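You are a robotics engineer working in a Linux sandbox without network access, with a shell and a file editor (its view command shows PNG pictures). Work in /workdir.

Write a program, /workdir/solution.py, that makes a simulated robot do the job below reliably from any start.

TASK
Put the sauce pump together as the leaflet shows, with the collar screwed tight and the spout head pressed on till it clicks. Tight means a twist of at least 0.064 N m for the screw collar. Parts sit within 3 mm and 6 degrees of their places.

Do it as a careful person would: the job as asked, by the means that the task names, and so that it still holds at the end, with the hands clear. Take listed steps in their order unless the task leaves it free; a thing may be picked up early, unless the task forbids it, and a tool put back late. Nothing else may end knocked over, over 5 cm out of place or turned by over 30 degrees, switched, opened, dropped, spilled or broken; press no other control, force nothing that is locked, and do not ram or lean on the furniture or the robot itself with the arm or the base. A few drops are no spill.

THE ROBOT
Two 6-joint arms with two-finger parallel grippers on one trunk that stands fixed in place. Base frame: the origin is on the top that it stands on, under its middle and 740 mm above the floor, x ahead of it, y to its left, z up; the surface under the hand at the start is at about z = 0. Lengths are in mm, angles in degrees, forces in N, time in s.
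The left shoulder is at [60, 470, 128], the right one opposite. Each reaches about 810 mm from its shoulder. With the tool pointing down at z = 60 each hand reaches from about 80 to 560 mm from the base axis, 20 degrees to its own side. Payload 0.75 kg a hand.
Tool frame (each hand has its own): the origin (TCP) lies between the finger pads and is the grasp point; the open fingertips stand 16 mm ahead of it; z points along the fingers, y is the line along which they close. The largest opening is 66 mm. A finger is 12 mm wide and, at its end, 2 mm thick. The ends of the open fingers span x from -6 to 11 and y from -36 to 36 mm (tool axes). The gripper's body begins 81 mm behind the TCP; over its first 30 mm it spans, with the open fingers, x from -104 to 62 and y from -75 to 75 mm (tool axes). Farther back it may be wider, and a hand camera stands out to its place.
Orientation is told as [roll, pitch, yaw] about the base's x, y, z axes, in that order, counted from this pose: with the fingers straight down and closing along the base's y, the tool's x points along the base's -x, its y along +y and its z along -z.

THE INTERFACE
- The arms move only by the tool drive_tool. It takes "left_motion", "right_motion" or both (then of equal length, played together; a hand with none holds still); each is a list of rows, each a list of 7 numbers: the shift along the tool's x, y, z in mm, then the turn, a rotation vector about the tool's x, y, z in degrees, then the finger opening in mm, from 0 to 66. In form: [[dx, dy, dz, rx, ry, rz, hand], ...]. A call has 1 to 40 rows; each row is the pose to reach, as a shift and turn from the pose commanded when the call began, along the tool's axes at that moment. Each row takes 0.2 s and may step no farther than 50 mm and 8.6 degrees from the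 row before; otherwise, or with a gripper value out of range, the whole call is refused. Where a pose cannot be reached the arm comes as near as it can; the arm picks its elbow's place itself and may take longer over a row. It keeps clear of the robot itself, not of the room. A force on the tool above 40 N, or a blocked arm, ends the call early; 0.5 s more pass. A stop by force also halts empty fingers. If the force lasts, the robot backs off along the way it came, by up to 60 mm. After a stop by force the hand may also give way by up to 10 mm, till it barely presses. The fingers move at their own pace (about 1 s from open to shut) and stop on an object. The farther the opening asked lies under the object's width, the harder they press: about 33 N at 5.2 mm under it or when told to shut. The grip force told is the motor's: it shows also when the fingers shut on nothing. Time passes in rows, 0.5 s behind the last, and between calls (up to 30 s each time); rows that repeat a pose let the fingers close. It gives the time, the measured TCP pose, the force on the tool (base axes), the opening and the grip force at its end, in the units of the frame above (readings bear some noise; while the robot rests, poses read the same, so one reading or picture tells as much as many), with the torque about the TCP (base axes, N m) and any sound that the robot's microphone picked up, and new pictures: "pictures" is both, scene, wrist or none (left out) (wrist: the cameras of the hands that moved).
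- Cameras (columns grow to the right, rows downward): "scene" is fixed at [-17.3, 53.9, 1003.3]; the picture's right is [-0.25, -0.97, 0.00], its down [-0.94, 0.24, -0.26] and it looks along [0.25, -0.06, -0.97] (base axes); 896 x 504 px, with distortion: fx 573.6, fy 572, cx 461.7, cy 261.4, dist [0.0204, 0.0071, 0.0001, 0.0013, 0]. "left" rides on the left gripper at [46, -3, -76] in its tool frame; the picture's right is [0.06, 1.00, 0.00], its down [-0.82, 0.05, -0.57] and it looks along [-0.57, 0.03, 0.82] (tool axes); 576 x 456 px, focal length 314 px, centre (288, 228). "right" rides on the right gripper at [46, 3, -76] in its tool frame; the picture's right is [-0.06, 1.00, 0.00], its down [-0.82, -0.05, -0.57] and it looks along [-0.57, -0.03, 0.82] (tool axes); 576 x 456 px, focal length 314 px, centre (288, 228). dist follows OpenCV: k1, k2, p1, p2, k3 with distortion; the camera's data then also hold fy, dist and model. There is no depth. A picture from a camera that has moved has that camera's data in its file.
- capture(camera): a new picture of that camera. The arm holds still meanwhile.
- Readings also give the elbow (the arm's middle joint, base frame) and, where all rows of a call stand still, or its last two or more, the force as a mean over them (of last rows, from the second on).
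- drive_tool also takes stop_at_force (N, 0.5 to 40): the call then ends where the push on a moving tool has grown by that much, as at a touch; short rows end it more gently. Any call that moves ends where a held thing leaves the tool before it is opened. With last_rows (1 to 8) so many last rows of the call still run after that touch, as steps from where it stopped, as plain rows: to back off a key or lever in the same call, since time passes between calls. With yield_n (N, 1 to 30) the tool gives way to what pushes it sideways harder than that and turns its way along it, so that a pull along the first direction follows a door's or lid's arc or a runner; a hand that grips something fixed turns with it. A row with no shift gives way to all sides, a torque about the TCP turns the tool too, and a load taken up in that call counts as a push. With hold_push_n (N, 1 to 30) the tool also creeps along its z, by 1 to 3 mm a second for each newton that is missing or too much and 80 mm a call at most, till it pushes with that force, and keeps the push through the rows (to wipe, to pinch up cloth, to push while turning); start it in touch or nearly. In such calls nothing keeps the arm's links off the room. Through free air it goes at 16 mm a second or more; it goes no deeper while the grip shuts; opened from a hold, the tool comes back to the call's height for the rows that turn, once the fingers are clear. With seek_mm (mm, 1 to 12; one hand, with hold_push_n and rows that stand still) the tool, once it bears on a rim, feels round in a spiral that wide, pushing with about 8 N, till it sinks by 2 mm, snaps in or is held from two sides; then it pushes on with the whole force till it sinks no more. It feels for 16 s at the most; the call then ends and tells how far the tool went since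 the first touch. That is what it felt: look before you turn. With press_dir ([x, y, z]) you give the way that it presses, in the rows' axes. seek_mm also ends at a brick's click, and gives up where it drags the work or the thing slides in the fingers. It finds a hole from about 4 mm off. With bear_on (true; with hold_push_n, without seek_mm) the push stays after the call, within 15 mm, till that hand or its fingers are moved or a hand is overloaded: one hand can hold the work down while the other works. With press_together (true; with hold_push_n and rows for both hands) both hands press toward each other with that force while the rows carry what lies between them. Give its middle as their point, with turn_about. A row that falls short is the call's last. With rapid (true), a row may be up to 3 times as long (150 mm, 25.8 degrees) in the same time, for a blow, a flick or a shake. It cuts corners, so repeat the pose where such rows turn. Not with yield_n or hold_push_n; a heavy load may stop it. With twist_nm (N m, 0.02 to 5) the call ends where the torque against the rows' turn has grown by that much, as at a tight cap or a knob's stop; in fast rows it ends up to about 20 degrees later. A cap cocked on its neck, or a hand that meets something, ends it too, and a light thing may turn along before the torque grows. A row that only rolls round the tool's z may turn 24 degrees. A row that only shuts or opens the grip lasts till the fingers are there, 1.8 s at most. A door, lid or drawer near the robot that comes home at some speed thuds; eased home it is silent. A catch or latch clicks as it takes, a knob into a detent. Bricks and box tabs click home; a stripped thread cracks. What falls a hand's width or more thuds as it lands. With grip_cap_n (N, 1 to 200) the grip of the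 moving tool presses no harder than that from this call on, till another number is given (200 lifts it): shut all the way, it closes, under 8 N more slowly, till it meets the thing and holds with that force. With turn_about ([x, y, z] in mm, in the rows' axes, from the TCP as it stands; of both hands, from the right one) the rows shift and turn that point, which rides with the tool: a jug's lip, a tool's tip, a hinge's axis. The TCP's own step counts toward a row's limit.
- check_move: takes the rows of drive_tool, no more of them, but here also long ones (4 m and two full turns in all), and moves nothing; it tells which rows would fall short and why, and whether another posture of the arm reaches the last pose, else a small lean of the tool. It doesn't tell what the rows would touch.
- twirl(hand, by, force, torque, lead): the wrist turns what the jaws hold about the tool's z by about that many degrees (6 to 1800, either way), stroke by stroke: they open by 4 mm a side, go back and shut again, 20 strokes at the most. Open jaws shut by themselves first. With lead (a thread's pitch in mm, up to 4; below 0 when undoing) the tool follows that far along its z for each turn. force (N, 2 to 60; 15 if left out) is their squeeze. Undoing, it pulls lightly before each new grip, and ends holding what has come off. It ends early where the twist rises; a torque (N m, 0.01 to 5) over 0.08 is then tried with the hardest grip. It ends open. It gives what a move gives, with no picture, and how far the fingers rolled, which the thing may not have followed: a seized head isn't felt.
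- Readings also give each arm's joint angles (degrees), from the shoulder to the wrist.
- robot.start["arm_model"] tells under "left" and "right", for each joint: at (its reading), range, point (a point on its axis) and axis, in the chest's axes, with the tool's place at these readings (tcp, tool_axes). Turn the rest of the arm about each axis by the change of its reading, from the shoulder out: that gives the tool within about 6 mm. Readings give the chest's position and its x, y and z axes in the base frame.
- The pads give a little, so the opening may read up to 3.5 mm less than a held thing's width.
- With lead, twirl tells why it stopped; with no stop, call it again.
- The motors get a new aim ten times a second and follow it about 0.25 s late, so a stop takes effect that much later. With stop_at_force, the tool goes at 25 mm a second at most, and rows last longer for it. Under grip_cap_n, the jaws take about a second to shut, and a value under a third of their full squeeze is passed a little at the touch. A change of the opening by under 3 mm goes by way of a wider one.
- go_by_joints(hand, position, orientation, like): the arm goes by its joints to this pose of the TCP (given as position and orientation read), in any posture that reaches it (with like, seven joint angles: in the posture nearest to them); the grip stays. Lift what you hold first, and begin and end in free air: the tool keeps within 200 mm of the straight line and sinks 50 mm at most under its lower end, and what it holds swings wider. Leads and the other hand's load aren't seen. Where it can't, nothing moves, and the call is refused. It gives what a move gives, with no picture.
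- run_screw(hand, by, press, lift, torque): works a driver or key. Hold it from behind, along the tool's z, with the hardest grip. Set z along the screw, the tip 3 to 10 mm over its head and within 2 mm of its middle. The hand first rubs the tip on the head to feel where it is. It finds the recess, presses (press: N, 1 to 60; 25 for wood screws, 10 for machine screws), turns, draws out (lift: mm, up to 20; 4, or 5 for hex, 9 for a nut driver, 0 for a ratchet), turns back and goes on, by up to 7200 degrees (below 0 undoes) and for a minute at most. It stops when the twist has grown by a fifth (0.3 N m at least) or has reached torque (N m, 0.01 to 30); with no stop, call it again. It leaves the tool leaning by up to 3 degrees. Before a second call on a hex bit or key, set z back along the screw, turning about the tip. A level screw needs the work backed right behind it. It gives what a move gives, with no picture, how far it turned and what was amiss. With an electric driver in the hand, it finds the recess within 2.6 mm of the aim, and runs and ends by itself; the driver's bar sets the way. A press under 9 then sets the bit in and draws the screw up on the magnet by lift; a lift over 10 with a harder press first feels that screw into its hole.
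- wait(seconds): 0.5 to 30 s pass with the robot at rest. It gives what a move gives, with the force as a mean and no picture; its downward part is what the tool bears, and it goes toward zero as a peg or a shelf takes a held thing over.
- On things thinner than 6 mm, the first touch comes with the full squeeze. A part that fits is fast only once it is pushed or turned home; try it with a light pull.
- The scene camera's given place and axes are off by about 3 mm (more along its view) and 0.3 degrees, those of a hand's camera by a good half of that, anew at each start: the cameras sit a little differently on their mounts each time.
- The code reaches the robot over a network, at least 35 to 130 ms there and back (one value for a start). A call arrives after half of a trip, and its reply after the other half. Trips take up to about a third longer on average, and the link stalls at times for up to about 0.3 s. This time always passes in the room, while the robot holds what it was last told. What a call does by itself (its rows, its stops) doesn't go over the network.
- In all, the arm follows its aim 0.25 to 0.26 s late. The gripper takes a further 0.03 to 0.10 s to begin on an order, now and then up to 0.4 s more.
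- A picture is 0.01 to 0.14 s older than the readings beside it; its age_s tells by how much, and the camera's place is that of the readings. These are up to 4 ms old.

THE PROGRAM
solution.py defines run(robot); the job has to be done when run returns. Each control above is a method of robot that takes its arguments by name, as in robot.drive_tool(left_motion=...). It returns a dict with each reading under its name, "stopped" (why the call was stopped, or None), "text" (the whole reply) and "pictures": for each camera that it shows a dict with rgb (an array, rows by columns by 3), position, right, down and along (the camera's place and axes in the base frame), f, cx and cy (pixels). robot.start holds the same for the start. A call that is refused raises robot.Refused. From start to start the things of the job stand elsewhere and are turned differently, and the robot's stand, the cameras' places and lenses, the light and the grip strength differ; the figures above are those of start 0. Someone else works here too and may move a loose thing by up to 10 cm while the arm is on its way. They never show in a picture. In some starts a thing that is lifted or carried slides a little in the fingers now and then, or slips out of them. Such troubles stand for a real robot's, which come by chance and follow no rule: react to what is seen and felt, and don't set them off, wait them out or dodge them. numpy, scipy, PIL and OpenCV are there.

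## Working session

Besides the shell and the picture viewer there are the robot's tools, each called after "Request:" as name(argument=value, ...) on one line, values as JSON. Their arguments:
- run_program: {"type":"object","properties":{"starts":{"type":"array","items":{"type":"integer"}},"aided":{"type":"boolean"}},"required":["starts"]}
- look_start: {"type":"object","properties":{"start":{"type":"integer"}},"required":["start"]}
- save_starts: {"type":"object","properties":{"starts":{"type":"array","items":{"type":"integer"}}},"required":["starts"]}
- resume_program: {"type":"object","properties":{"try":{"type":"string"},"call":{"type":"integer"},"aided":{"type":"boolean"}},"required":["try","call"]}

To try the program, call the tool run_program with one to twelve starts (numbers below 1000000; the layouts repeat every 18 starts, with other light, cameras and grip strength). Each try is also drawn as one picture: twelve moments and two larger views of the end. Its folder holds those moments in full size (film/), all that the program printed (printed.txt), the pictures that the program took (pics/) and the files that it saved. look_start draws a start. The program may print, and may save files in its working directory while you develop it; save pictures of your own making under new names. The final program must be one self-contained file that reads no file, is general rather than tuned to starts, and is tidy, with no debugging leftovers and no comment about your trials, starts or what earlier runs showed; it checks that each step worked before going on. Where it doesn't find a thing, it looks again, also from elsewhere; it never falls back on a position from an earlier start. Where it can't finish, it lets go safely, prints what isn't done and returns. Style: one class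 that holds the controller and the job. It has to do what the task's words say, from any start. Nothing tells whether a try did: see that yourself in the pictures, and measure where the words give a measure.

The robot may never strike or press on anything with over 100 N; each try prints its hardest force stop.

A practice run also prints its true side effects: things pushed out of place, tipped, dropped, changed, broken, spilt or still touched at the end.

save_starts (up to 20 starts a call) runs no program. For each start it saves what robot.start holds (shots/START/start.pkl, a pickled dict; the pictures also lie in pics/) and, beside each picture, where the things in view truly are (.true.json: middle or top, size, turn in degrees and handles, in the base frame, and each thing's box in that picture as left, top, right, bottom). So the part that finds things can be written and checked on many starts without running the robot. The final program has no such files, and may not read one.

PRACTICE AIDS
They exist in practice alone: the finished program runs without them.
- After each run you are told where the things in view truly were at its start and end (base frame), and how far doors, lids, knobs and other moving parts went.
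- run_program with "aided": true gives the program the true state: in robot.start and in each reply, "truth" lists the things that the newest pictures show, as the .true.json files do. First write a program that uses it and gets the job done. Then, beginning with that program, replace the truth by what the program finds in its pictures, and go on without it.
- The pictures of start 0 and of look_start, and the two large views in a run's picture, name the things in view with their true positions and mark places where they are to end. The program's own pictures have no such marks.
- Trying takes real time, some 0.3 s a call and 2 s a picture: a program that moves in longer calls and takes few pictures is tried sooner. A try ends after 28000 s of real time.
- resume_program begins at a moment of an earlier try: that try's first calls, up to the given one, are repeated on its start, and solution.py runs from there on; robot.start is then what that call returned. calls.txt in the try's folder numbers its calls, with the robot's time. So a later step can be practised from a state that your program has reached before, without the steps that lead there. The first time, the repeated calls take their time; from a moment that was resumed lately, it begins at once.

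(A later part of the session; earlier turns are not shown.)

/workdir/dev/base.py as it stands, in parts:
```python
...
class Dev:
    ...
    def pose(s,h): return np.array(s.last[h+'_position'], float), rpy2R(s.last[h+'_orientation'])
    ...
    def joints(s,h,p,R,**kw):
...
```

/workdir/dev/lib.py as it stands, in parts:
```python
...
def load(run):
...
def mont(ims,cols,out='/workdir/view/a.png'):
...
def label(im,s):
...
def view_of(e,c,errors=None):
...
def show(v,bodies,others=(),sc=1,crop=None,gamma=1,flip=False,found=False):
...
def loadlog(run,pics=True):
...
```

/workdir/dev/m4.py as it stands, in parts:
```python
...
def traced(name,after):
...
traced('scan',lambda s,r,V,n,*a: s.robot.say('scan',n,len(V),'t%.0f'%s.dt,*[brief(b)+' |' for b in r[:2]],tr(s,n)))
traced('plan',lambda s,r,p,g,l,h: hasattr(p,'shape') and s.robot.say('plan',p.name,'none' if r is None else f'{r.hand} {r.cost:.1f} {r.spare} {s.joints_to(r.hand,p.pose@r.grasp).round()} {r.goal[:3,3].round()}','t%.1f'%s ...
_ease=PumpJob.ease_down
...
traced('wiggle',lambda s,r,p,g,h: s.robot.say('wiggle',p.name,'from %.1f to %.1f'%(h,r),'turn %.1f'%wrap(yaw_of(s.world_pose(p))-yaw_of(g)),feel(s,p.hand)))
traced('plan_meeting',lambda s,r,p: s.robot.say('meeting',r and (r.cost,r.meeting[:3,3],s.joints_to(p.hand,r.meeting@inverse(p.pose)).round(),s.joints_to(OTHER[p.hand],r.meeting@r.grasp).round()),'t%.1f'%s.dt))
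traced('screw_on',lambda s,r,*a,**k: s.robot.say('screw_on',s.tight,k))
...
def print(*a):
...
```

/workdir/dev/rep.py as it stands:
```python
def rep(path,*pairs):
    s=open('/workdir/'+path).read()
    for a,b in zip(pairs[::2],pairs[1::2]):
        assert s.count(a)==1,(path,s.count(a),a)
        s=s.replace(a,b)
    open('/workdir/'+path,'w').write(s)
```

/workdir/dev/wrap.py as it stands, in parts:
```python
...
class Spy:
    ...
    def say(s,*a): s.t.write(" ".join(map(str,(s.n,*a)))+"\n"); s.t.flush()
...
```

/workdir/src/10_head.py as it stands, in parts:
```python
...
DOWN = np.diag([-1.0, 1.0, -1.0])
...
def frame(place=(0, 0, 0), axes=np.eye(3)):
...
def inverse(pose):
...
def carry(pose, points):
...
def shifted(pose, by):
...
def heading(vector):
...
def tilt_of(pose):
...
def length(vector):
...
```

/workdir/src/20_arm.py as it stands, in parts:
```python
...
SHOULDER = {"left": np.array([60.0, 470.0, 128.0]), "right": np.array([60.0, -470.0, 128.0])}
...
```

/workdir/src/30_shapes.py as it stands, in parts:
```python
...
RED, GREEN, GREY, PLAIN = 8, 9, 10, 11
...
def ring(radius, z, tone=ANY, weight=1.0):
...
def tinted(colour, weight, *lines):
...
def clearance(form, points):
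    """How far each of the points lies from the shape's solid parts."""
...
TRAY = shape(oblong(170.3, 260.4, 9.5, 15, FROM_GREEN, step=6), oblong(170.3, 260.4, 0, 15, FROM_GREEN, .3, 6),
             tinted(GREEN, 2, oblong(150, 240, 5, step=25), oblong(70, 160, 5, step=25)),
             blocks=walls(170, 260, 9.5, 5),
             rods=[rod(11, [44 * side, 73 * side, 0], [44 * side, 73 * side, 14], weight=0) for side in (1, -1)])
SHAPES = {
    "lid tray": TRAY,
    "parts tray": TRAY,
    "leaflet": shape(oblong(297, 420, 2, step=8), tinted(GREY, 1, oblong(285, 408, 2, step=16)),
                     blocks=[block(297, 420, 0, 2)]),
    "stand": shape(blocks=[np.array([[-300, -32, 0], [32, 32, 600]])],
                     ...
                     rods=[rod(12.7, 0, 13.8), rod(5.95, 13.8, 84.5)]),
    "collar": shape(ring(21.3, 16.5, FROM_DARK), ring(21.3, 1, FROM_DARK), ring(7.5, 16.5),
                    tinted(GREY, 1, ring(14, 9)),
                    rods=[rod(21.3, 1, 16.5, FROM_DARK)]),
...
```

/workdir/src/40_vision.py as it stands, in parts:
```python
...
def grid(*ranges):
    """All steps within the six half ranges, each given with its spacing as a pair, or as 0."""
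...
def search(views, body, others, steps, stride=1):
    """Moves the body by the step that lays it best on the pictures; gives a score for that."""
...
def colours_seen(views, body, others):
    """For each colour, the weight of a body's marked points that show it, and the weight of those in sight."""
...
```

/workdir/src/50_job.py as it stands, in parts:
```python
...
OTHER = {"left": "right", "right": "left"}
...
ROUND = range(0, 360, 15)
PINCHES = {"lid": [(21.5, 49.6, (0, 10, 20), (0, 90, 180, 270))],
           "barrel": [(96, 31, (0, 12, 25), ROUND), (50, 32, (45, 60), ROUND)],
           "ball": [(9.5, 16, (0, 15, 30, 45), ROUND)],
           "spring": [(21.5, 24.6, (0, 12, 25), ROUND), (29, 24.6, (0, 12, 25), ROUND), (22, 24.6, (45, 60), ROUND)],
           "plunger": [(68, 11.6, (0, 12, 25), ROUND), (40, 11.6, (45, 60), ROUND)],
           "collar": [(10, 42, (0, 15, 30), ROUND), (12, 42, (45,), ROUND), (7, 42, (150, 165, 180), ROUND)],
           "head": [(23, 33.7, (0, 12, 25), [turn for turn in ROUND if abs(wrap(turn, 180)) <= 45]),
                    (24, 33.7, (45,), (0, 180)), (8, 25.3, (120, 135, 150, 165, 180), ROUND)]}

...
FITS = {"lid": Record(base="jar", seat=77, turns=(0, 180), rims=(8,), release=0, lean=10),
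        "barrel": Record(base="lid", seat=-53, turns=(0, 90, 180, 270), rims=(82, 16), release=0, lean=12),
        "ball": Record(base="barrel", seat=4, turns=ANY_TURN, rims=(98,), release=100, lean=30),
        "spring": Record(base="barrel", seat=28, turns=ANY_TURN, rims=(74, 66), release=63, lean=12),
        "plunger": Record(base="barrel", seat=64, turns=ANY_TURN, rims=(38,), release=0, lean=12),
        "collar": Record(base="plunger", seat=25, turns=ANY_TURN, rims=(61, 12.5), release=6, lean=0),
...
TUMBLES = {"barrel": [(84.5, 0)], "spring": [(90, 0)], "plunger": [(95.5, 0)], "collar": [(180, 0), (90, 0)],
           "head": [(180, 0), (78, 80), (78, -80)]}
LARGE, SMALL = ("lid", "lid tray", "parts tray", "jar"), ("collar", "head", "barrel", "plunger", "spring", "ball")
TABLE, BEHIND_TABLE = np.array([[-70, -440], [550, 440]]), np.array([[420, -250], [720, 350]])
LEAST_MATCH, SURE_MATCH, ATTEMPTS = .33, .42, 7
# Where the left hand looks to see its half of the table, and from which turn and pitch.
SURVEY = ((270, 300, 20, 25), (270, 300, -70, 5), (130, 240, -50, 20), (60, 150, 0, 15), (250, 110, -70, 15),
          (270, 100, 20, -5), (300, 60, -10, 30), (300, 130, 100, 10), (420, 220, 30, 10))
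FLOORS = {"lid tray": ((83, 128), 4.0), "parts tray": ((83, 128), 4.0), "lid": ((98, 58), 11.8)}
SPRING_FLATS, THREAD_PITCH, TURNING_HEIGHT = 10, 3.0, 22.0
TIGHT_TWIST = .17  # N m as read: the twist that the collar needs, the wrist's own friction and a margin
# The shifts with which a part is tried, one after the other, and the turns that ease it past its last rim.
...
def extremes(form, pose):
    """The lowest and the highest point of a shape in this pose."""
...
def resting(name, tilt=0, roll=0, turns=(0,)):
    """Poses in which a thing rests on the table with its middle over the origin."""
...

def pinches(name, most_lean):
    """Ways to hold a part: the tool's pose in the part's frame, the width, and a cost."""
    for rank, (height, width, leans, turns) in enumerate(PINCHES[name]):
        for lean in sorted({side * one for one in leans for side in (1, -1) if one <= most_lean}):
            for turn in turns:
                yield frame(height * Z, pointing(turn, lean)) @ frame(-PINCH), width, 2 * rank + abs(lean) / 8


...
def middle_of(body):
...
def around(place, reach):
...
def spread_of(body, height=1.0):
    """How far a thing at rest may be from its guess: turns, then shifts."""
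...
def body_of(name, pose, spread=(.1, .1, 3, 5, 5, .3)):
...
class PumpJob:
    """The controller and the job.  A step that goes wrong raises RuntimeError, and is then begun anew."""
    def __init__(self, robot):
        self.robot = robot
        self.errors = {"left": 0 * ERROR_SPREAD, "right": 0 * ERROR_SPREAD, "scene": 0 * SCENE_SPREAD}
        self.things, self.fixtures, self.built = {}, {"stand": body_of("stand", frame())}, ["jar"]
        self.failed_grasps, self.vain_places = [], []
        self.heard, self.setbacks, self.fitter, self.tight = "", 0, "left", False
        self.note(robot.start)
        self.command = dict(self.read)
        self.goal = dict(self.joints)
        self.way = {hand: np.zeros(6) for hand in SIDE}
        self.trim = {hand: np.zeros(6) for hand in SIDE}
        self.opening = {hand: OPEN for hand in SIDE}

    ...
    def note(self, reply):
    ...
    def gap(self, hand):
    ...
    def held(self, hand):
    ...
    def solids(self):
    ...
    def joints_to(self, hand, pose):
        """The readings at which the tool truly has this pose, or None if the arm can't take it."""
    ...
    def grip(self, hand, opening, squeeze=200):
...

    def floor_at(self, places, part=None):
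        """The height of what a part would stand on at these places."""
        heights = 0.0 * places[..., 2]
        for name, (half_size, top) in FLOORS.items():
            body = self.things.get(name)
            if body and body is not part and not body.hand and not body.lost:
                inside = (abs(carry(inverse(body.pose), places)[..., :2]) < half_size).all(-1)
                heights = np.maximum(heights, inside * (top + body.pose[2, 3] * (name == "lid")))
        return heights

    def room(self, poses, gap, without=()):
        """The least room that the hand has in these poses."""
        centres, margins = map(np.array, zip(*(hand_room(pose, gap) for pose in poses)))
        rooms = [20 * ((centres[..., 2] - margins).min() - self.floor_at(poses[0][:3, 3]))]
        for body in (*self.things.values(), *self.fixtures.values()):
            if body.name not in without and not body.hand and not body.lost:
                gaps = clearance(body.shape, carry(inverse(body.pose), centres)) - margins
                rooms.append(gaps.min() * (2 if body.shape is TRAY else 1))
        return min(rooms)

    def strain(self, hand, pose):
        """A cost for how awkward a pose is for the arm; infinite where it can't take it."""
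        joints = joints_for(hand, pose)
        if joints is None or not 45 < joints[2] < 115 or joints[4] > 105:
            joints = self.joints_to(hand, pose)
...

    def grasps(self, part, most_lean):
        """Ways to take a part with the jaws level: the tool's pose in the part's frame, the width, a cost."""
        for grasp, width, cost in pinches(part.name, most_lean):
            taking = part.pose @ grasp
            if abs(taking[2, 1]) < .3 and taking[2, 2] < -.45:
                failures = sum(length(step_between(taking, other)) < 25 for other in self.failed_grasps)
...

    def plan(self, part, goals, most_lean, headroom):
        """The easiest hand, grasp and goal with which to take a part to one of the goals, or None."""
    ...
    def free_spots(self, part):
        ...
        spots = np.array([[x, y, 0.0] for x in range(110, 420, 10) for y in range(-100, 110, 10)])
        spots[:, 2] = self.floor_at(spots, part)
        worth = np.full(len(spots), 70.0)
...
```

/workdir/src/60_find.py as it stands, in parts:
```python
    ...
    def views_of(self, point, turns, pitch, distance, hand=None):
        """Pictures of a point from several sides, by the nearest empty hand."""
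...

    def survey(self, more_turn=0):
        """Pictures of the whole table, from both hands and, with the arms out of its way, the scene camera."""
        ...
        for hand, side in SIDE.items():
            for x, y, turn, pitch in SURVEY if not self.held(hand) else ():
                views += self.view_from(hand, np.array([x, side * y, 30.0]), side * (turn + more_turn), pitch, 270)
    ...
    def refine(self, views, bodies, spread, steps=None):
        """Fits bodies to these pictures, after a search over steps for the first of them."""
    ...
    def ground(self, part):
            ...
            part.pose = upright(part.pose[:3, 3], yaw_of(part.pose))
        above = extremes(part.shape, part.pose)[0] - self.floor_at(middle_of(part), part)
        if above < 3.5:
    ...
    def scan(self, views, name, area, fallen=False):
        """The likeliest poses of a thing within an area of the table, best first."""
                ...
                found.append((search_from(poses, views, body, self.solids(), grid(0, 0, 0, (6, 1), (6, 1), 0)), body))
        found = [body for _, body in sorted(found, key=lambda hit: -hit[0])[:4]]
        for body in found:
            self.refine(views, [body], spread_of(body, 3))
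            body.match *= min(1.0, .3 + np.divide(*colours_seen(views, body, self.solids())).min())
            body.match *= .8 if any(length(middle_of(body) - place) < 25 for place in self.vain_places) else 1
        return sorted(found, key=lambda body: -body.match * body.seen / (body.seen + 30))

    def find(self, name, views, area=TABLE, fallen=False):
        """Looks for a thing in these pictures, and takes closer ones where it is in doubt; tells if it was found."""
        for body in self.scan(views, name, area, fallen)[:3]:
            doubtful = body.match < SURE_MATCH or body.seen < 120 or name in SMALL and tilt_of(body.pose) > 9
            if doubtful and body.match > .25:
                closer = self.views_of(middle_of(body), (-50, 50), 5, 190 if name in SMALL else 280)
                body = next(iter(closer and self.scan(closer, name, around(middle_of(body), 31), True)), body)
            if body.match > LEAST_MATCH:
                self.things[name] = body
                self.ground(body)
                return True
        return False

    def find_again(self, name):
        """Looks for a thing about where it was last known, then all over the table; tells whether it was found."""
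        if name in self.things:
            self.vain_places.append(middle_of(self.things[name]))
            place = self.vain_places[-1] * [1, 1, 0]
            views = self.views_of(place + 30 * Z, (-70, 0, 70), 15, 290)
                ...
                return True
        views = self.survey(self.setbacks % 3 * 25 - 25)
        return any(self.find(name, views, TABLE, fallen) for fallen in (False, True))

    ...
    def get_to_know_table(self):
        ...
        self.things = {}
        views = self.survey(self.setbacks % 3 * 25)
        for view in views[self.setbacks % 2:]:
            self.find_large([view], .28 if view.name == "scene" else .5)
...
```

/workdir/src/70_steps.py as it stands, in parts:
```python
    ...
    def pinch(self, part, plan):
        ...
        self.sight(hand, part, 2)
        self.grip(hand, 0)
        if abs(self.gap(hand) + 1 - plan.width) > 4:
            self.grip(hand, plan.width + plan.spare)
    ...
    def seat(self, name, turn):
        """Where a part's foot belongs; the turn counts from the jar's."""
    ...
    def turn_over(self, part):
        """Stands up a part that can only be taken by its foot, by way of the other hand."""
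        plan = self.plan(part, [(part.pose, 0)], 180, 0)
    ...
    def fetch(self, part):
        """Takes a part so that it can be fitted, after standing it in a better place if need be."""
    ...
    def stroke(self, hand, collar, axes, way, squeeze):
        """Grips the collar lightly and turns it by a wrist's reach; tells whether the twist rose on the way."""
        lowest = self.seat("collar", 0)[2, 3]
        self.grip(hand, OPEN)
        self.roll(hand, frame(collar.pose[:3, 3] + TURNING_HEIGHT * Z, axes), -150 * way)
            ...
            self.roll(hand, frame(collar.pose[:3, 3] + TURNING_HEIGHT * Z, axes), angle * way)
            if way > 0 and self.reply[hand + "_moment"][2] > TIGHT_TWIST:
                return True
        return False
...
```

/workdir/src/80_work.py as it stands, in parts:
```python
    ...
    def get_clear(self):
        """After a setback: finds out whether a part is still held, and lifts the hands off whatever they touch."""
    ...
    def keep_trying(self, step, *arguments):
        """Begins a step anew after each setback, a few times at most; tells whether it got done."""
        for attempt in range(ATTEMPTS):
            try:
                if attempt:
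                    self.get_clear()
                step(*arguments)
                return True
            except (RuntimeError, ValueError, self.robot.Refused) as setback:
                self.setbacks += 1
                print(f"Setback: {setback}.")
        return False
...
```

```bash
cd /workdir && cat > /tmp/m.py <<'E'
import sys,glob,os
exec(open('/workdir/dev/lib.py').read())
L=loadlog('030_start15',False)
for e in L[140:142]+L[160:163]+L[177:179]: print(e['n'],e['time_s'],e['right_ft_force'],e['right_finger_gap'],e['right_grip_force'])
out=[]
for d in sorted(glob.glob('/workdir/runs/030*')):
    L=loadlog(os.path.basename(d),False)
    for a,e in zip(L,L[1:]):
        for h in('left','right'):
            m=e['kw'].get(h+'_motion')
            if m and e['kw'].get('grip_cap_n')==200 and m[-1][6]==0 and a[h+'_finger_gap']>e[h+'_finger_gap']+2 : out.append((e[h+'_grip_force'],e[h+'_finger_gap'],a[h+'_finger_gap'],os.path.basename(d),e['n']))
out.sort(); print(len(out)); print(*out[:12],sep='\n')
E
python /tmp/m.py; cat dev/rp2.py dev/hk_sight.py | cut -c1-240; cat dev/lib.py | cut -c1-200 | head -40
```

```text
140 331.1 [-0.7, 0.1, 2.5] 53.0 0.1
141 332.3 [-1.1, 0.5, 4.4] 30.7 33.1
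160 369.1 [0.7, 0.1, 3.2] 53.0 0.1
161 370.7 [0.8, -0.8, 1.3] 43.5 32.7
162 371.7 [0.4, 2.7, 1.3] 52.6 0.0
177 400.4 [0.8, 0.3, 1.7] 52.6 0.1
178 402.2 [-0.1, -1.7, 2.5] 31.2 33.0
174
(0.0, 3.4, 52.5, '030_start5', 533)
(0.0, 9.5, 59.7, '030_start2', 55)
(0.1, 13.3, 59.5, '030_start5', 54)
(15.6, 0.0, 59.5, '030_start3', 56)
(15.7, 0.0, 52.0, '030_start8', 480)
(16.0, 0.0, 26.2, '030_start8', 238)
(16.0, 0.0, 41.3, '030_start15', 183)
(17.6, 0.0, 21.7, '030_start3', 332)
(18.6, 0.0, 35.1, '030_start1', 251)
(19.8, 0.0, 43.6, '030_start9', 526)
(20.2, 0.0, 26.1, '030_start9', 190)
(20.3, 0.0, 40.7, '030_start2', 131)
# rp2.py RUN checkpoint hookfile [solution]: replays a run from a checkpoint on, with hooks
import sys,pickle,os,cv2,numpy as np
RUN,ck,hook=sys.argv[1:4]; D=f'/workdir/runs/{RUN}'; f=open(D+'/log.pkl','rb'); os.makedirs('/tmp/rp/'+RUN,exist_ok=True)
src=open(sys.argv[4] if len(sys.argv)>4 else D+'/solution.py').read(); hook=open(hook).read(); os.chdir('/tmp/rp/'+RUN)
N=[int(l.split()[0]) for l in open(D+'/dev.txt') if l.split()[1:3]==['CHECKPOINT',ck]][-1]
class End(BaseException): pass
def nxt(dec=True):
    try: e=pickle.load(f)
    except EOFError: raise End
    for p in e['pictures'].values():
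        png=p.pop('png'); p['rgb']=cv2.imdecode(np.frombuffer(png,np.uint8),1)[:,:,::-1].copy()
    return e
for k in range(N+1):
    e=nxt()
    if 'left_position' in e: last=e
class R:
    class Refused(Exception): pass
    start=last
    def __getattr__(s,n):
        def call(**kw):
            e=nxt()
            if e['call']!=n or set(e['kw'])!=set(kw) or kw.get('pictures')!=e['kw'].get('pictures'): sys.stdout.write(f'DIVERGED at {e["n"]}\n'); raise End
            return e
        return call
exec(compile(src,'solution','exec'))
def put(s,name,kw,r):
    for t in r.get('truth') or []: s.truth[TN.get(t['name'],t['name'])]=t
    s.now={TN.get(t['name']):t for t in r.get('truth') or []}
Spy.put=put; snap=checkpoint=lambda *a,**k:None; out=_print; _print=lambda *a:None
exec(compile(hook,'hook','exec'))
job=PumpJob(Spy(R())); JOB[:]=[job]; restore(job,f'{D}/ck_{ck}.pkl'); job.robot.n=N
try: all(job.keep_trying(job.fit,n) for n in FITS if n not in job.built)
except End: pass
if 'finish' in globals(): finish()
import copy
DATA=[]; _ms=PumpJob.measure
def ms_(s,views,p,reach):
    if p.name=='spring':
        w=copy.copy(views[0]); w.maps=None; rgb=w.rgb; w.rgb=cv2.imencode('.png',rgb)[1]; w.free=np.packbits(w.free)
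        DATA.append(Record(run=RUN,n=s.robot.n,who=reach,view=w,part=copy.copy(p),others=[copy.copy(b) for b in s.things.values() if b is not p],errors=s.errors,truth=s.robot.now.get(p.name)))
    _ms(s,views,p,reach)
PumpJob.measure=ms_
_lu=PumpJob.line_up
def lu_(s,p,t):
    if p.name=='spring': raise End
    return _lu(s,p,t)
PumpJob.line_up=lu_
def finish(): pickle.dump(DATA,open(f'/tmp/hold_M{RUN}.pkl','wb')); out(RUN,len(DATA),end='; ')
import glob, os, pickle, json, sys, time
for _f in sorted(glob.glob('/workdir/src/[1-4]*.py')):
    exec(compile(open(_f).read(), _f, 'exec'))
np.set_printoptions(precision=2, suppress=True, linewidth=200)
def load(run):
    L = pickle.load(open(glob.glob(f'/workdir/runs/{run}/log.pkl')[0],'rb'))
    for e in L:
        for c,p in e.get('pictures',{}).items():
            p['rgb'] = cv2.imdecode(np.frombuffer(p['png'],np.uint8),1)[:,:,::-1].copy()
    return L
def mont(ims,cols,out='/workdir/view/a.png'):
    H=max(i.shape[0] for i in ims); W=max(i.shape[1] for i in ims)
    rows=(len(ims)+cols-1)//cols
    M=np.zeros((H*rows,W*cols,3),np.uint8)
    for k,i in enumerate(ims): M[k//cols*H:k//cols*H+i.shape[0],k%cols*W:k%cols*W+i.shape[1]]=i if i.ndim==3 else i[...,None]
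    cv2.imwrite(out,M[:,:,::-1])
def dots(im,uv,col=(255,0,255),sc=1,org=(0,0),r=8):
    for u,v in uv:
        if abs(u)<3000 and abs(v)<3000: cv2.circle(im,(int(round(((u-org[0]+.5)*sc-.5)*8)),int(round(((v-org[1]+.5)*sc-.5)*8))),r,col,-1,cv2.LINE_AA,3)
    return im
def label(im,s):
    im=np.ascontiguousarray(im); cv2.putText(im,str(s),(3,13),0,.45,(0,0,0),3); cv2.putText(im,str(s),(3,13),0,.45,(255,255,0),1); return im
exec(open('/workdir/dev/shapes.py').read())
def read_of(e,h): return frame(e[h+'_position'],Rotation.from_euler('xyz',e[h+'_orientation'],degrees=True).as_matrix()@DOWN)
def view_of(e,c,errors=None):
    rd={h:read_of(e,h) for h in SIDE}; q={h:np.array(e[h+'_joint angles'])[[0,1,3,4,5,6]] for h in SIDE}
    v=make_view(c,e['pictures'][c],rd,q,e[c+'_finger_gap'] if c!='scene' else 0)
    set_camera(v,errors or noerr()); return v
def noerr(): return dict(left=np.zeros(20),right=np.zeros(20),scene=np.zeros(6))
def show(v,bodies,others=(),sc=1,crop=None,gamma=1,flip=False,found=False):
    im=v.rgb if gamma==1 else (255*(v.rgb/255.)**gamma).astype(np.uint8)
    org=(0,0)
    if crop is not None:
        c,w=crop; c=project(v,np.array(c,float))[0] if len(c)==3 else c
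        org=(int(c[0]-w/2),int(c[1]-w/2)); im=cv2.warpAffine(im,np.array([[1.,0,-org[0]],[0,1,-org[1]]]),(w,w))
    im=cv2.resize(im,None,fx=sc,fy=sc,interpolation=cv2.INTER_CUBIC if sc>1 else cv2.INTER_AREA)
    for b in bodies:
        rows,pl,n=seen_edges(v,b,others); k=(in_sight(v,pl)|(b.shape is v.fingers))&(rows[:,9]>0)
        dots(im,pl[k],(255,0,255),sc,org,7)
    return np.ascontiguousarray(im[::-1,::-1]) if flip else im
```

```bash
cd /workdir && cp -r src old/src_g && cat > dev/fl.py <<'E'
# helpers: a job at a logged moment, with views from the log
import glob, os, pickle, sys, time
exec(open('/workdir/dev/lib.py').read())
exec(compile(''.join(open(f).read() for f in sorted(glob.glob('/workdir/src/[5-8]*.py'))),'job','exec'))
_L={}
def log_of(run):
    if run not in _L: _L[run]=loadlog(run,False)
    return _L[run]
def job_at(run,n):
    D='/workdir/runs/'+run; cks=[(int(l.split()[0]),l.split()[2]) for l in open(D+'/dev.txt') if l.split()[1:2]==['CHECKPOINT']]
    ck=[c for k,c in cks if k<=n][-1]; d,t=pickle.load(open(f'{D}/ck_{ck}.pkl','rb'))
    job=PumpJob.__new__(PumpJob); job.__dict__.update(d)
    for b in (*job.things.values(),*job.fixtures.values()): b.shape=SHAPES[b.name]
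    job.note([e for e in log_of(run)[:n+1] if 'left_position' in e][-1]); return job
def views_at(run,n,k,job):
    out=[]
    for e in [e for e in log_of(run)[:n+1] if e['pictures']][-k:]:
        c,p=list(e['pictures'].items())[0]; p['rgb']=cv2.imdecode(np.frombuffer(p['png'],np.uint8),1)[:,:,::-1].copy()
        r=[x for x in log_of(run)[:e['n']+1] if 'left_position' in x][-1]
        out.append(view_of({**r,'pictures':e['pictures']},c,job.errors))
    return out
def brief(b): return f"{middle_of(b).round().astype(int)} ax{heading(b.pose[:3,2]):.0f} t{tilt_of(b.pose):.0f} m{b.match:.2f} s{b.seen:.0f}"
E
cat > /tmp/a.py <<'E'
exec(open('/workdir/dev/fl.py').read())
ims=[]
for run,n,k,c in (('030_start7',69,3,(297,283,40)),('030_start5',561,2,(189,-32,10)),('030_start8',493,2,(540,-152,15)),('030_start9',607,2,(458,-360,15)),('030_start1',264,2,(157,-285,10))):
    job=job_at(run,n)
    for v in views_at(run,n,k,job):
        w=330 if k==3 else 165
        ims.append(label(show(v,[],sc=330/w,crop=(c,w)),run[4:]))
mont(ims,4)
E
OMP_NUM_THREADS=1 python /tmp/a.py
```

```text
(no output)
```

View /workdir/view/a.png

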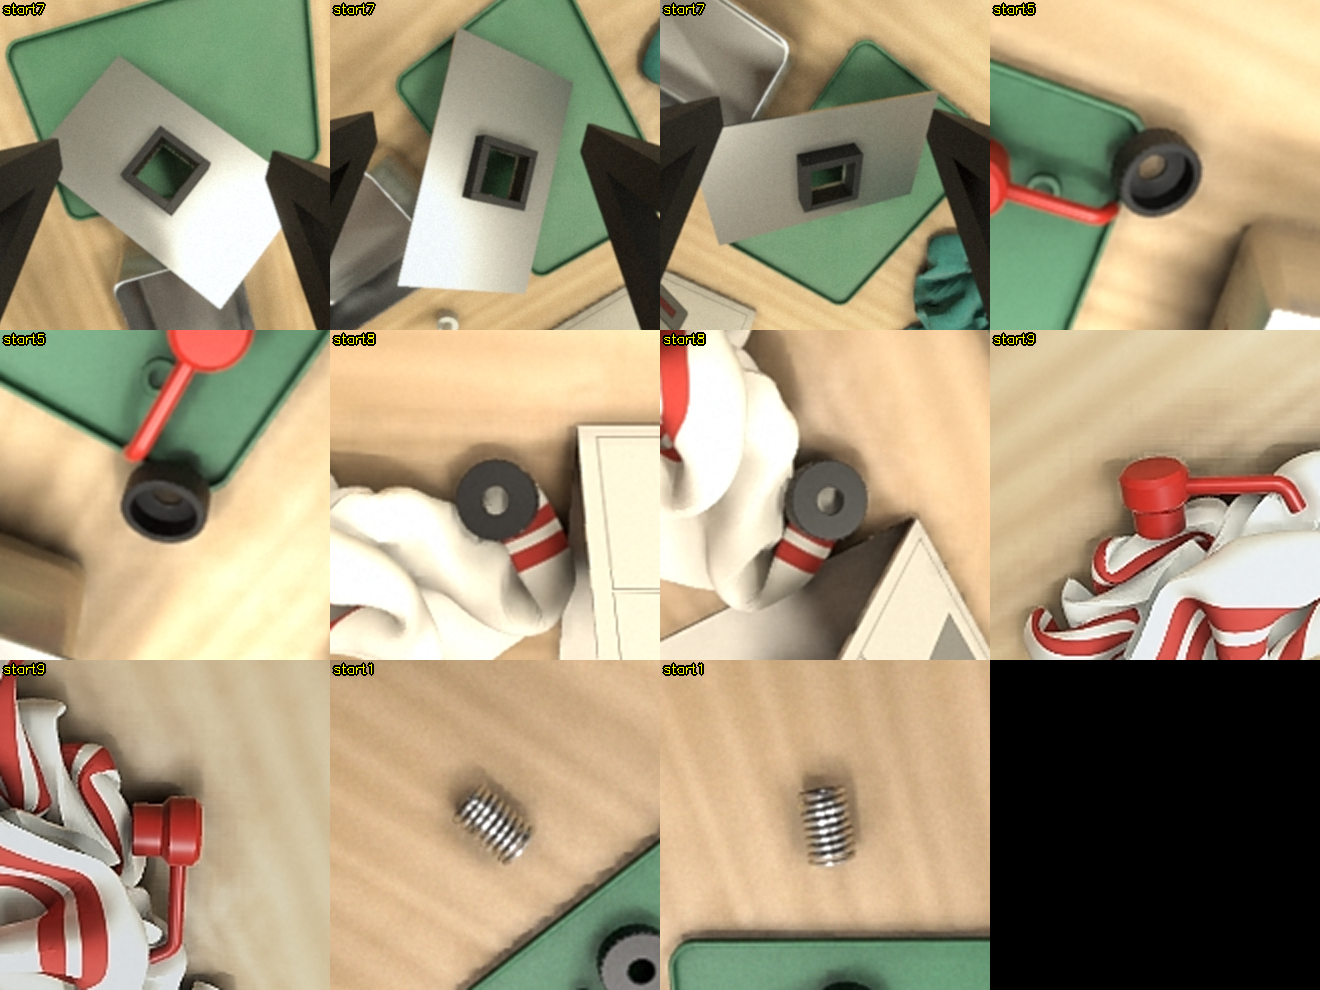

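```bash
cd /workdir && cat > /tmp/e.py <<'E'
exec(open('/workdir/dev/rep.py').read())
rep('/workdir/src/50_job.py',
'''def pinches(name, most_lean):''','''def leanings(name):
    """Poses of every orientation in which a thing may have come to lean on something."""
    tilts = range(8, 45, 9) if name == "lid" else range(15, 170, 15)
    rolls = {"lid": range(0, 180, 6), "head": range(0, 360, 20)}.get(name, (0,))
    return [pose for tilt in tilts for roll in rolls
            for pose in resting(name, tilt, roll, np.arange(0, 360, tilts.step / np.sin(np.radians(tilt))))]


def pinches(name, most_lean):''')
rep('/workdir/src/60_find.py',
'''        found = [body for _, body in sorted(found, key=lambda hit: -hit[0])[:4]]
        for body in found:
            self.refine(views, [body], spread_of(body, 3))
            body.match *= min(1.0, .3 + np.divide(*colours_seen(views, body, self.solids())).min())
            body.match *= .8 if any(length(middle_of(body) - place) < 25 for place in self.vain_places) else 1
        return sorted(found, key=lambda body: -body.match * body.seen / (body.seen + 30))
''','''        found = [body for _, body in sorted(found, key=lambda hit: -hit[0])[:4]]
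        for body in found:
            self.refine(views, [body], spread_of(body, 3))
        return self.ranked(views, found)

    def ranked(self, views, bodies):
        """These candidates, best first; wrong colours count against one, and so does a place that was tried in vain."""
        for body in bodies:
            body.match *= min(1.0, .3 + np.divide(*colours_seen(views, body, self.solids())).min())
            body.match *= .8 if any(length(middle_of(body) - place) < 25 for place in self.vain_places) else 1
        return sorted(bodies, key=lambda body: -body.match * body.seen / (body.seen + 30))

    def find_lean(self, views, body):
        """The candidate, or one near it that leans on something if that fits the pictures clearly better."""
        place, reach = middle_of(body) * [1, 1, 0], (24, 4) if body.name == "lid" else (12, 2)
        place += Z * (self.floor_at(place, self.things.get(body.name)) + 6)
        probes = [body_of(body.name, shifted(pose, place)) for pose in leanings(body.name)]
        probes.sort(key=lambda probe: -search(views, probe, (), grid(0, 0, 0, reach, reach, (8, 4)), 2))
        for probe in probes[:8]:
            search(views, probe, self.solids(), grid(*[(4, 4)] * 3, *[(3, 1.5)] * 3))
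            for _ in range(2):
                self.refine(views, [probe], (5, 5, 5, 5, 5, 5))
        best = self.ranked(views, probes[:8])[0]
        return best if best.match > max(1.15 * body.match, .36) else body
''')
E
python /tmp/e.py; cat > /tmp/a.py <<'E'
exec(open('/workdir/dev/fl.py').read())
ims=[]
for run,n,k,name,c in (('030_start7',69,3,'lid',(297,283,40)),('030_start7',69,2,'lid',(297,283,40)),('030_start5',561,2,'collar',(189,-32,10)),('030_start8',493,2,'collar',(540,-152,15)),('030_start9',607,2,'head',(458,-360,15)),('030_start1',264,2,'spring',(157,-285,10)),
  ('030_start20',326,2,'plunger',(-45,-80,9)),('030_start13',636,2,'head',(442,28,18)),('030_start1',425,2,'plunger',(439,-304,10)),('030_start1',276,2,'spring',(184,-181,10)),('030_start8',511,2,'collar',(542,-288,10))):
    job=job_at(run,n); job.things[name].lost=True; job.things[name].hand=None; job.vain_places=[]
    V=views_at(run,n,k,job); b=job.scan(V,name,around(np.array(c),31),True)[0]; t=time.time()
    r=job.find_lean(V,b); print(run,name,brief(b),'->',brief(r),len(leanings(name)),'t%.0f'%(time.time()-t))
    w=330 if name=='lid' else 165
    ims.append(label(show(V[0],[r],sc=330/w,crop=(c,w)),run[4:]))
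mont(ims,4)
E
OMP_NUM_THREADS=1 python /tmp/a.py
```

```text
Traceback (most recent call last):
  File "/tmp/e.py", line 2, in <module>
    rep('/workdir/src/50_job.py',
    ~~~^^^^^^^^^^^^^^^^^^^^^^^^^^
  File "<string>", line 2, in rep
FileNotFoundError: [Errno 2] No such file or directory: '/workdir//workdir/src/50_job.py'
Traceback (most recent call last):
  File "/tmp/a.py", line 7, in <module>
    r=job.find_lean(V,b); print(run,name,brief(b),'->',brief(r),len(leanings(name)),'t%.0f'%(time.time()-t))
      ^^^^^^^^^^^^^
AttributeError: 'PumpJob' object has no attribute 'find_lean'. Did you mean: 'find_again'?
```

```bash
cd /workdir && sed -i "s#'/workdir/src#'src#" /tmp/e.py && python /tmp/e.py && OMP_NUM_THREADS=1 python /tmp/a.py
```

```text
030_start7 lid [301 278  19] ax55 t0 m0.23 s638 -> [296 282  63] ax80 t28 m0.62 s687 2610 t17
030_start7 lid [307 285  24] ax-164 t0 m0.25 s435 -> [296 282  63] ax80 t28 m0.61 s468 2610 t11
030_start5 collar [189 -32   5] ax-124 t180 m0.44 s164 -> [189 -32   5] ax-124 t180 m0.44 s164 186 t1
030_start8 collar [ 539 -153   15] ax169 t0 m0.39 s221 -> [ 541 -152   18] ax-178 t21 m0.51 s207 186 t1
030_start9 head [ 456 -363   14] ax-30 t0 m0.25 s262 -> [ 460 -360   16] ax151 t91 m0.51 s254 3348 t17
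030_start1 spring [ 157 -285    8] ax-101 t94 m0.51 s130 -> [ 157 -285    8] ax-101 t94 m0.51 s130 186 t1
030_start20 plunger [-45 -80   9] ax121 t96 m0.58 s213 -> [-45 -80   9] ax121 t96 m0.58 s213 186 t1
030_start13 head [442  28  18] ax-8 t180 m0.56 s326 -> [442  28  18] ax-8 t180 m0.56 s326 3348 t16
030_start1 plunger [ 439 -304   10] ax84 t99 m0.35 s212 -> [ 439 -304   10] ax84 t99 m0.35 s212 186 t1
030_start1 spring [ 184 -181   16] ax-121 t95 m0.29 s158 -> [ 184 -181   16] ax-121 t95 m0.29 s158 186 t1
030_start8 collar [ 542 -287   15] ax-178 t94 m0.30 s208 -> [ 542 -287   15] ax-178 t94 m0.30 s208 186 t1
```

```bash
cd /workdir && cat > /tmp/a.py <<'E'
exec(open('/workdir/dev/fl.py').read())
ims=[]
for run,n,k,name,c in (('030_start5',561,2,'collar',(189,-32,10)),('030_start5',582,2,'collar',(189,-32,10)),('030_start8',493,2,'collar',(540,-152,15)),('030_start8',515,2,'collar',(540,-152,15))):
    job=job_at(run,n); job.things[name].lost=True; job.things[name].hand=None; job.vain_places=[]
    V=views_at(run,n,k,job); b=job.scan(V,name,around(np.array(c),31),True)[0]; t=time.time(); m=b.match; b.match=0
    r=job.find_lean(V,b); print(run,name,m,brief(b),'->',brief(r),len(leanings(name)),'t%.0f'%(time.time()-t))
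    w=90
    for v in V: ims.append(label(show(v,[r],sc=330/w,crop=(c,w),gamma=.6),run[4:]))
mont(ims,4)
E
OMP_NUM_THREADS=1 python /tmp/a.py
```

```text
030_start5 collar 0.44417081652614776 [189 -32   5] ax-124 t180 m0.00 s164 -> [190 -31  12] ax66 t152 m0.50 s163 186 t1
030_start5 collar 0.44452497106503286 [189 -32   6] ax-132 t180 m0.00 s165 -> [190 -31  12] ax66 t152 m0.51 s165 186 t1
030_start8 collar 0.38606478745897393 [ 539 -153   15] ax169 t0 m0.00 s221 -> [ 541 -152   18] ax-178 t21 m0.51 s207 186 t1
030_start8 collar 0.30914357088578615 [ 541 -154   17] ax87 t180 m0.00 s175 -> [ 541 -152   18] ax-155 t29 m0.53 s224 186 t1
```

View /workdir/view/a.png

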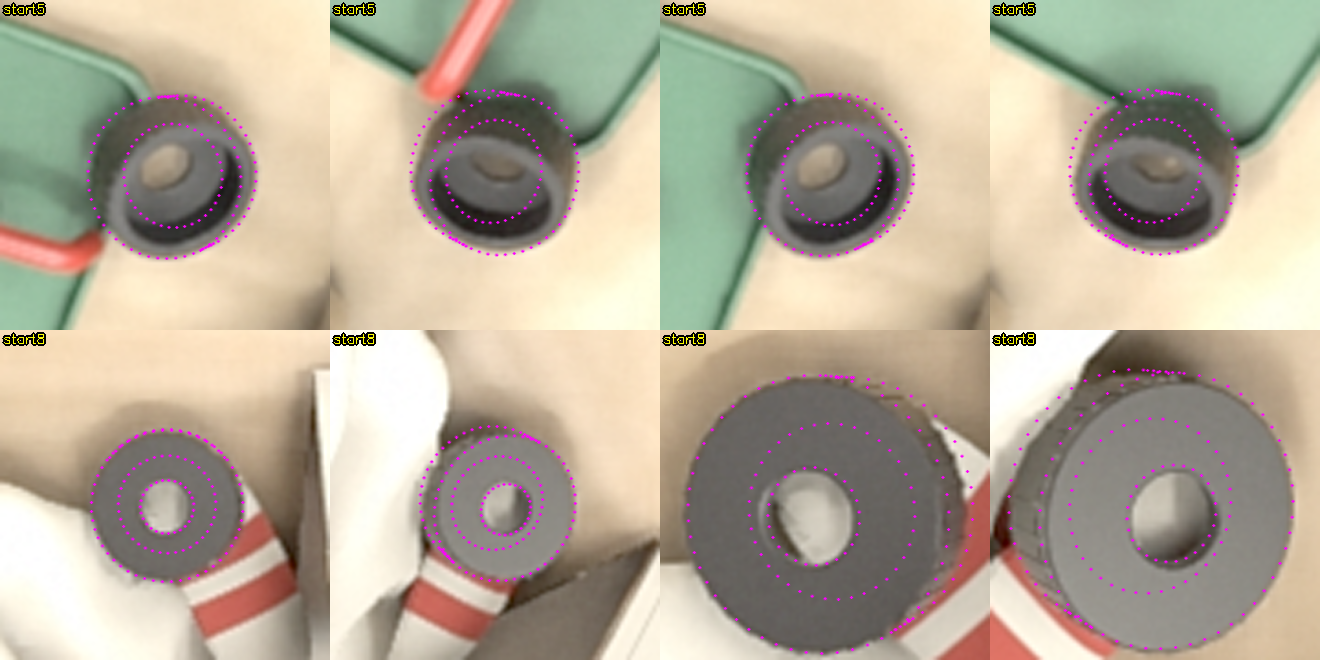

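```bash
cd /workdir && cat > /tmp/e.py <<'E'
exec(open('/workdir/dev/rep.py').read())
rep('src/30_shapes.py','''ring(7.5, 16.5),
                    tinted(GREY, 1, ring(14, 9)),''','''ring(7.5, 16.5), ring(16.5, 1),
                    tinted(GREY, 1, ring(14, 9)),''')
rep('src/50_job.py',
'''[(96, 31, (0, 12, 25), ROUND), (50, 32, (45, 60), ROUND)]''','''[(97, 31, (0, 12, 25), ROUND), (50, 32, (45, 60, 90), ROUND)]''',
'''(40, 11.6, (45, 60), ROUND)]''','''(40, 11.6, (45, 60, 90), ROUND)]''',
'''(12, 42, (45,), ROUND), (7, 42, (150, 165, 180), ROUND)]''','''(12, 42, (45,), ROUND), (7, 42, (90, 150, 165, 180), ROUND)]''',
'''(8, 25.3, (120, 135, 150, 165, 180), ROUND)''','''(8, 25.3, range(105, 181, 15), ROUND)''',
'''TABLE, BEHIND_TABLE = np.array([[-70, -440], [550, 440]]), np.array([[420, -250], [720, 350]])
''','''TABLE, WHOLE_TABLE = np.array([[-70, -440], [550, 440]]), np.array([[-130, -620], [610, 620]])
BEHIND_TABLE = np.array([[420, -250], [720, 350]])
''',
'''(420, 220, 30, 10))
''','''(420, 220, 30, 10))
OUTSKIRTS = ((480, 330, 0, 10), (300, 500, -40, 5), (300, 500, 40, 5), (0, 180, 0, 0))
''',
'''    def floor_at(self, places, part=None):''','''    def floor_at(self, places, without=()):''',
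'''            if body and body is not part and not body.hand''','''            if body and name not in without and not body.hand''',
'''self.floor_at(poses[0][:3, 3]))''','''self.floor_at(poses[0][:3, 3], without))''',
'''self.floor_at(spots, part)''','''self.floor_at(spots, [part.name])''',
'''        if joints is None or not 45 < joints[2] < 115 or joints[4] > 105:''','''        if joints is None or not (45 < joints[2] < 115 and 25 < joints[4] < 105 and abs(joints[3]) < 80):''',
'''abs(taking[2, 1]) < .3 and''','''abs(taking[2, 1]) < .45 and''',
'''    def grasps(self, part, most_lean):
        """Ways to take a part with the jaws level:''','''    def grasps(self, part, most_lean):
        """Ways to take a part with the jaws about level:''',
'''TIGHT_TWIST = .17  # N m as read: the twist that the collar needs, the wrist's own friction and a margin''',
'''# N m as read, once or as the mean of two readings: the collar's twist, the wrist's own friction and a margin.
TIGHT_TWIST, TIGHT_MEAN_TWIST = .17, .125''')
rep('src/60_find.py',
'''self.floor_at(middle_of(part), part)''','''self.floor_at(middle_of(part), [part.name])''',
'''self.floor_at(place, self.things.get(body.name))''','''self.floor_at(place, [body.name])''',
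'''max(1.15 * body.match, .36)''','''max(1.1 * body.match, .38)''',
'''    def survey(self, more_turn=0):''','''    def survey(self, places, more_turn):''',
'''in SURVEY if not self.held(hand) else ():''','''in places if not self.held(hand) else ():''',
'''self.survey(self.setbacks % 3 * 25)
        for view''','''self.survey(SURVEY, self.setbacks % 3 * 25)
        for view''',
'''        views = self.survey(self.setbacks % 3 * 25 - 25)
        return any(self.find(name, views, TABLE, fallen) for fallen in (False, True))''',
'''        views = self.survey(SURVEY + OUTSKIRTS, self.setbacks % 3 * 25 - 25)
        return any(self.find(name, views, WHOLE_TABLE, fallen) for fallen in (False, True))''',
'''            if doubtful and body.match > .25:
                closer = self.views_of(middle_of(body), (-50, 50), 5, 190 if name in SMALL else 280)
                body = next(iter(closer and self.scan(closer, name, around(middle_of(body), 31), True)), body)
            if body.match > LEAST_MATCH:
                self.things[name] = body
''','''            if doubtful and body.match > (.2 if name in self.things else .25):
                closer = self.views_of(middle_of(body), (-50, 50), 5, 190 if name in SMALL else 280)
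                body = next(iter(closer and self.scan(closer, name, around(middle_of(body), 31), True)), body)
                if closer and name in self.things and name != "ball":
                    body = self.find_lean(closer, body)
            if body.match > LEAST_MATCH:
                home = min(SHOULDER.values(), key=lambda shoulder: length(shoulder - middle_of(body))) + 600 * Z
                if name == "spring" and body.pose[:3, 2] @ (home - middle_of(body)) < 0:
                    body.pose = body.pose @ frame(36 * Z, DOWN)  # its ends are alike: the handier one counts as its top
                self.things[name] = body
''')
rep('src/70_steps.py',
'''        lowest = self.seat("collar", 0)[2, 3]
''','''        lowest, twists = self.seat("collar", 0)[2, 3], [0.0]
''',
'''            if way > 0 and self.reply[hand + "_moment"][2] > TIGHT_TWIST:
''','''            twists.append(self.reply[hand + "_moment"][2])
            if way > 0 and (twists[-1] > TIGHT_TWIST or np.mean(twists[-2:]) > TIGHT_MEAN_TWIST):
''',
'''"""Stands up a part that can only be taken by its foot, by way of the other hand."""''','''"""Stands up a part that can only be taken by its foot or from the side, by way of the other hand."""''')
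rep('src/80_work.py',
'''                self.grip(hand, 0)
                if self.gap(hand) < 3:''','''                for _ in range(2):
                    self.grip(hand, 0)
                if self.gap(hand) < 3:''',
'''        for attempt in range(ATTEMPTS):
            try:
                if attempt:
                    self.get_clear()
                step(*arguments)
                return True
            except (RuntimeError, ValueError, self.robot.Refused) as setback:
                self.setbacks += 1
''','''        for _ in range(ATTEMPTS):
            try:
                if self.upset:
                    self.get_clear()
                self.upset = False
                step(*arguments)
                return True
            except (RuntimeError, ValueError, self.robot.Refused) as setback:
                self.setbacks, self.upset = self.setbacks + 1, True
''')
rep('src/50_job.py','''        self.heard, self.setbacks, self.fitter, self.tight = "", 0, "left", False
''','''        self.heard, self.setbacks, self.upset, self.fitter, self.tight = "", 0, False, "left", False
''')
rep('dev/m4.py','''s.joints_to(p.hand,r.meeting@inverse(p.pose)).round(),s.joints_to(OTHER[p.hand],r.meeting@r.grasp).round())''','''s.joints_to(p.hand,r.meeting@inverse(p.pose)),s.joints_to(OTHER[p.hand],r.meeting@r.grasp))''',
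'''{s.joints_to(r.hand,p.pose@r.grasp).round()}''','''{s.joints_to(r.hand,p.pose@r.grasp)}''',
'''traced('plan',''','''traced('find_lean',lambda s,r,V,b: s.robot.say('lean',b.name,brief(b),'->',brief(r),'t%.0f'%s.dt))
traced('plan',''')
E
python /tmp/e.py; cat > dev/lying.py <<'E'
exec(open('/workdir/dev/fl.py').read())
# coverage of plans for fallen parts
rng=np.random.default_rng(int(sys.argv[2])); name=sys.argv[1]; N=int(sys.argv[3])
runs=['030_start%d'%k for k in (1,2,3,4,5,8,9,10,13,15,20)]
res=[]
class Stop(Exception): pass
for k in range(N):
    run=runs[k%len(runs)]; D='/workdir/runs/'+run
    prev=list(FITS)[list(FITS).index(name)-1]
    cks=[(int(l.split()[0]),l.split()[2]) for l in open(D+'/dev.txt') if l.split()[1:2]==['CHECKPOINT']]
    n=[a for a,c in cks if c==prev]
    if not n: continue
    job=job_at(run,n[0]); part=job.things[name]; part.lost=False; part.hand=None
    while True:
        place=np.array([rng.uniform(60,460),rng.uniform(-340,200),0]); tl=TUMBLES[name][rng.integers(len(TUMBLES[name]))]
        pose=shifted(resting(name,*tl,(rng.uniform(0,360),))[0],place); pose=shifted(pose,Z*job.floor_at(place))
        pts=carry(pose,np.outer(np.linspace(0,extremes(part.shape,frame())[1],8),Z))
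        if all(clearance(o.shape,carry(inverse(o.pose),pts)).min()>(15 if o.shape is not TRAY else 8) for o in (*job.things.values(),*job.fixtures.values()) if o is not part): break
    part.pose=pose; body=part
    home = min(SHOULDER.values(), key=lambda shoulder: length(shoulder - middle_of(body))) + 600 * Z
    if name == "spring" and body.pose[:3, 2] @ (home - middle_of(body)) < 0: body.pose = body.pose @ frame(36 * Z, DOWN)
    out=[]
    def take(p,plan):
        out.append('take %s %.0f lean%.0f'%(plan.hand,plan.cost,tilt_of(plan.grasp@frame(axes=DOWN)))); p.stood=p.pose; p.pose=inverse(plan.grasp); p.hand=plan.hand; p.width=plan.width
    def sd(p,g): out.append('DIRECT'); raise Stop
    def ho(p,m): out.append('MEET %.0f'%m.cost+(' BAD' if job.joints_to(p.hand,m.meeting@inverse(p.pose)) is None or job.joints_to(OTHER[p.hand],m.meeting@m.grasp) is None else '')); raise Stop
    job.take,job.set_down,job.hand_over=take,sd,ho; t=time.time()
    try: job.fetch(part); out.append('FIT')
    except Stop: pass
    except RuntimeError as e: out.append('FAIL '+str(e))
    print(name,run[9:],place[:2].round(),tl,'ax%.0f'%heading(pose[:3,2]),*out,'t%.0f'%(time.time()-t),flush=True)
E
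export OMP_NUM_THREADS=1; (python dev/lying.py spring 1 22; python dev/lying.py collar 1 11; python dev/lying.py head 1 11) > /tmp/o1 2>&1 & (python dev/lying.py barrel 1 16; python dev/lying.py plunger 1 16) > /tmp/o2 2>&1; wait; cat /tmp/o1 /tmp/o2 | cut -c1-130
```

```text
Still running in the background as job /tmp/bash_jobs.1000/7d687c4d0871 (pid 10241).
```

```bash
cat /tmp/o1 /tmp/o2 | cut -c1-130
```

```text
spring 1 [ 439. -172.] (90, 0) ax152 take right 21 lean45 DIRECT t5
spring 2 [71. 67.] (90, 0) ax-166 take left 21 lean60 FAIL no way was found to hand the spring over t136
spring 3 [172. -78.] (90, 0) ax-7 FAIL no way was found to take the spring t5
spring 4 [445.  51.] (90, 0) ax-165 FAIL no way was found to take the spring t1
spring 5 [ 171. -253.] (90, 0) ax-11 take right 17 lean45 DIRECT t2
spring 8 [ 266. -277.] (90, 0) ax-136 FAIL no way was found to take the spring t2
spring 9 [ 76. -55.] (90, 0) ax165 take right 16 lean45 DIRECT t4
spring 10 [85.  6.] (90, 0) ax-53 FAIL no way was found to take the spring t3
spring 13 [119. 103.] (90, 0) ax-114 FAIL no way was found to take the spring t4
spring 20 [ 137. -296.] (90, 0) ax-52 take right 17 lean45 DIRECT t3
spring 1 [ 170. -336.] (90, 0) ax-128 FAIL no way was found to take the spring t6
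spring 2 [146.   5.] (90, 0) ax-70 FAIL no way was found to take the spring t3
spring 3 [ 445. -259.] (90, 0) ax174 take right 16 lean60 FAIL no way was found to hand the spring over t143
spring 4 [158.  75.] (90, 0) ax76 FAIL no way was found to take the spring t2
spring 5 [ 393. -306.] (90, 0) ax-63 take right 21 lean45 DIRECT t2
spring 8 [ 126. -137.] (90, 0) ax114 take right 17 lean60 FAIL no way was found to hand the spring over t119
spring 9 [ 337. -244.] (90, 0) ax143 FAIL no way was found to take the spring t2
spring 10 [  62. -198.] (90, 0) ax152 take right 24 lean45 DIRECT t2
spring 13 [102.   2.] (90, 0) ax137 FAIL no way was found to take the spring t2
spring 20 [197. -46.] (90, 0) ax71 take right 12 lean60 FAIL no way was found to hand the spring over t102
barrel 1 [ 439. -172.] (84.5, 0) ax152 take right 17 lean25 DIRECT t2
barrel 2 [ 241. -268.] (84.5, 0) ax145 take right 14 lean25 DIRECT t2
barrel 3 [ 141. -198.] (84.5, 0) ax-90 take right 22 lean45 DIRECT t3
barrel 4 [172. -78.] (84.5, 0) ax-7 take right 9 lean25 DIRECT t2
barrel 5 [ 266. -277.] (84.5, 0) ax-136 take right 18 lean60 DIRECT t3
barrel 8 [85.  6.] (84.5, 0) ax-53 take left 17 lean45 DIRECT t2
barrel 9 [ 297. -200.] (84.5, 0) ax-58 take right 17 lean45 DIRECT t4
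barrel 10 [264. -64.] (84.5, 0) ax-89 take right 15 lean45 DIRECT t2
barrel 13 [119. 103.] (84.5, 0) ax-114 take left 32 lean90 MEET 5 t37
barrel 15 [ 137. -296.] (84.5, 0) ax-52 take right 16 lean25 DIRECT t2
barrel 20 [ 170. -336.] (84.5, 0) ax-128 take right 14 lean90 MEET 8 t32
barrel 1 [348. 111.] (84.5, 0) ax101 take left 23 lean45 DIRECT t2
barrel 2 [146.   5.] (84.5, 0) ax-70 take right 19 lean60 DIRECT t2
barrel 3 [ 445. -259.] (84.5, 0) ax174 take right 18 lean45 DIRECT t2
barrel 4 [ 418. -112.] (84.5, 0) ax-148 take right 11 lean45 DIRECT t1
barrel 5 [158.  75.] (84.5, 0) ax76 FAIL no way was found to take the barrel t2
plunger 2 [ 141. -198.] (95.5, 0) ax-90 take right 21 lean90 MEET 9 t38
plunger 3 [ 266. -277.] (95.5, 0) ax-136 take right 14 lean90 MEET 8 t34
plunger 4 [85.  6.] (95.5, 0) ax-53 take right 16 lean45 DIRECT t1
plunger 5 [119. 103.] (95.5, 0) ax-114 take left 49 lean90 MEET 6 t49
plunger 8 [ 137. -296.] (95.5, 0) ax-52 take right 16 lean60 DIRECT t1
plunger 9 [405. 133.] (95.5, 0) ax170 take left 16 lean90 MEET 9 t45
plunger 10 [ 170. -336.] (95.5, 0) ax-128 FAIL no way was found to take the plunger t2
plunger 13 [348. 111.] (95.5, 0) ax101 FAIL no way was found to take the plunger t3
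plunger 20 [146.   5.] (95.5, 0) ax-70 take right 22 lean60 DIRECT t2
plunger 2 [ 445. -259.] (95.5, 0) ax174 take right 20 lean60 DIRECT t2
plunger 3 [ 393. -306.] (95.5, 0) ax-63 take right 18 lean45 DIRECT t4
plunger 4 [ 126. -137.] (95.5, 0) ax114 take right 15 lean90 MEET 6 t66
plunger 5 [  62. -198.] (95.5, 0) ax152 take right 19 lean45 DIRECT t2
```

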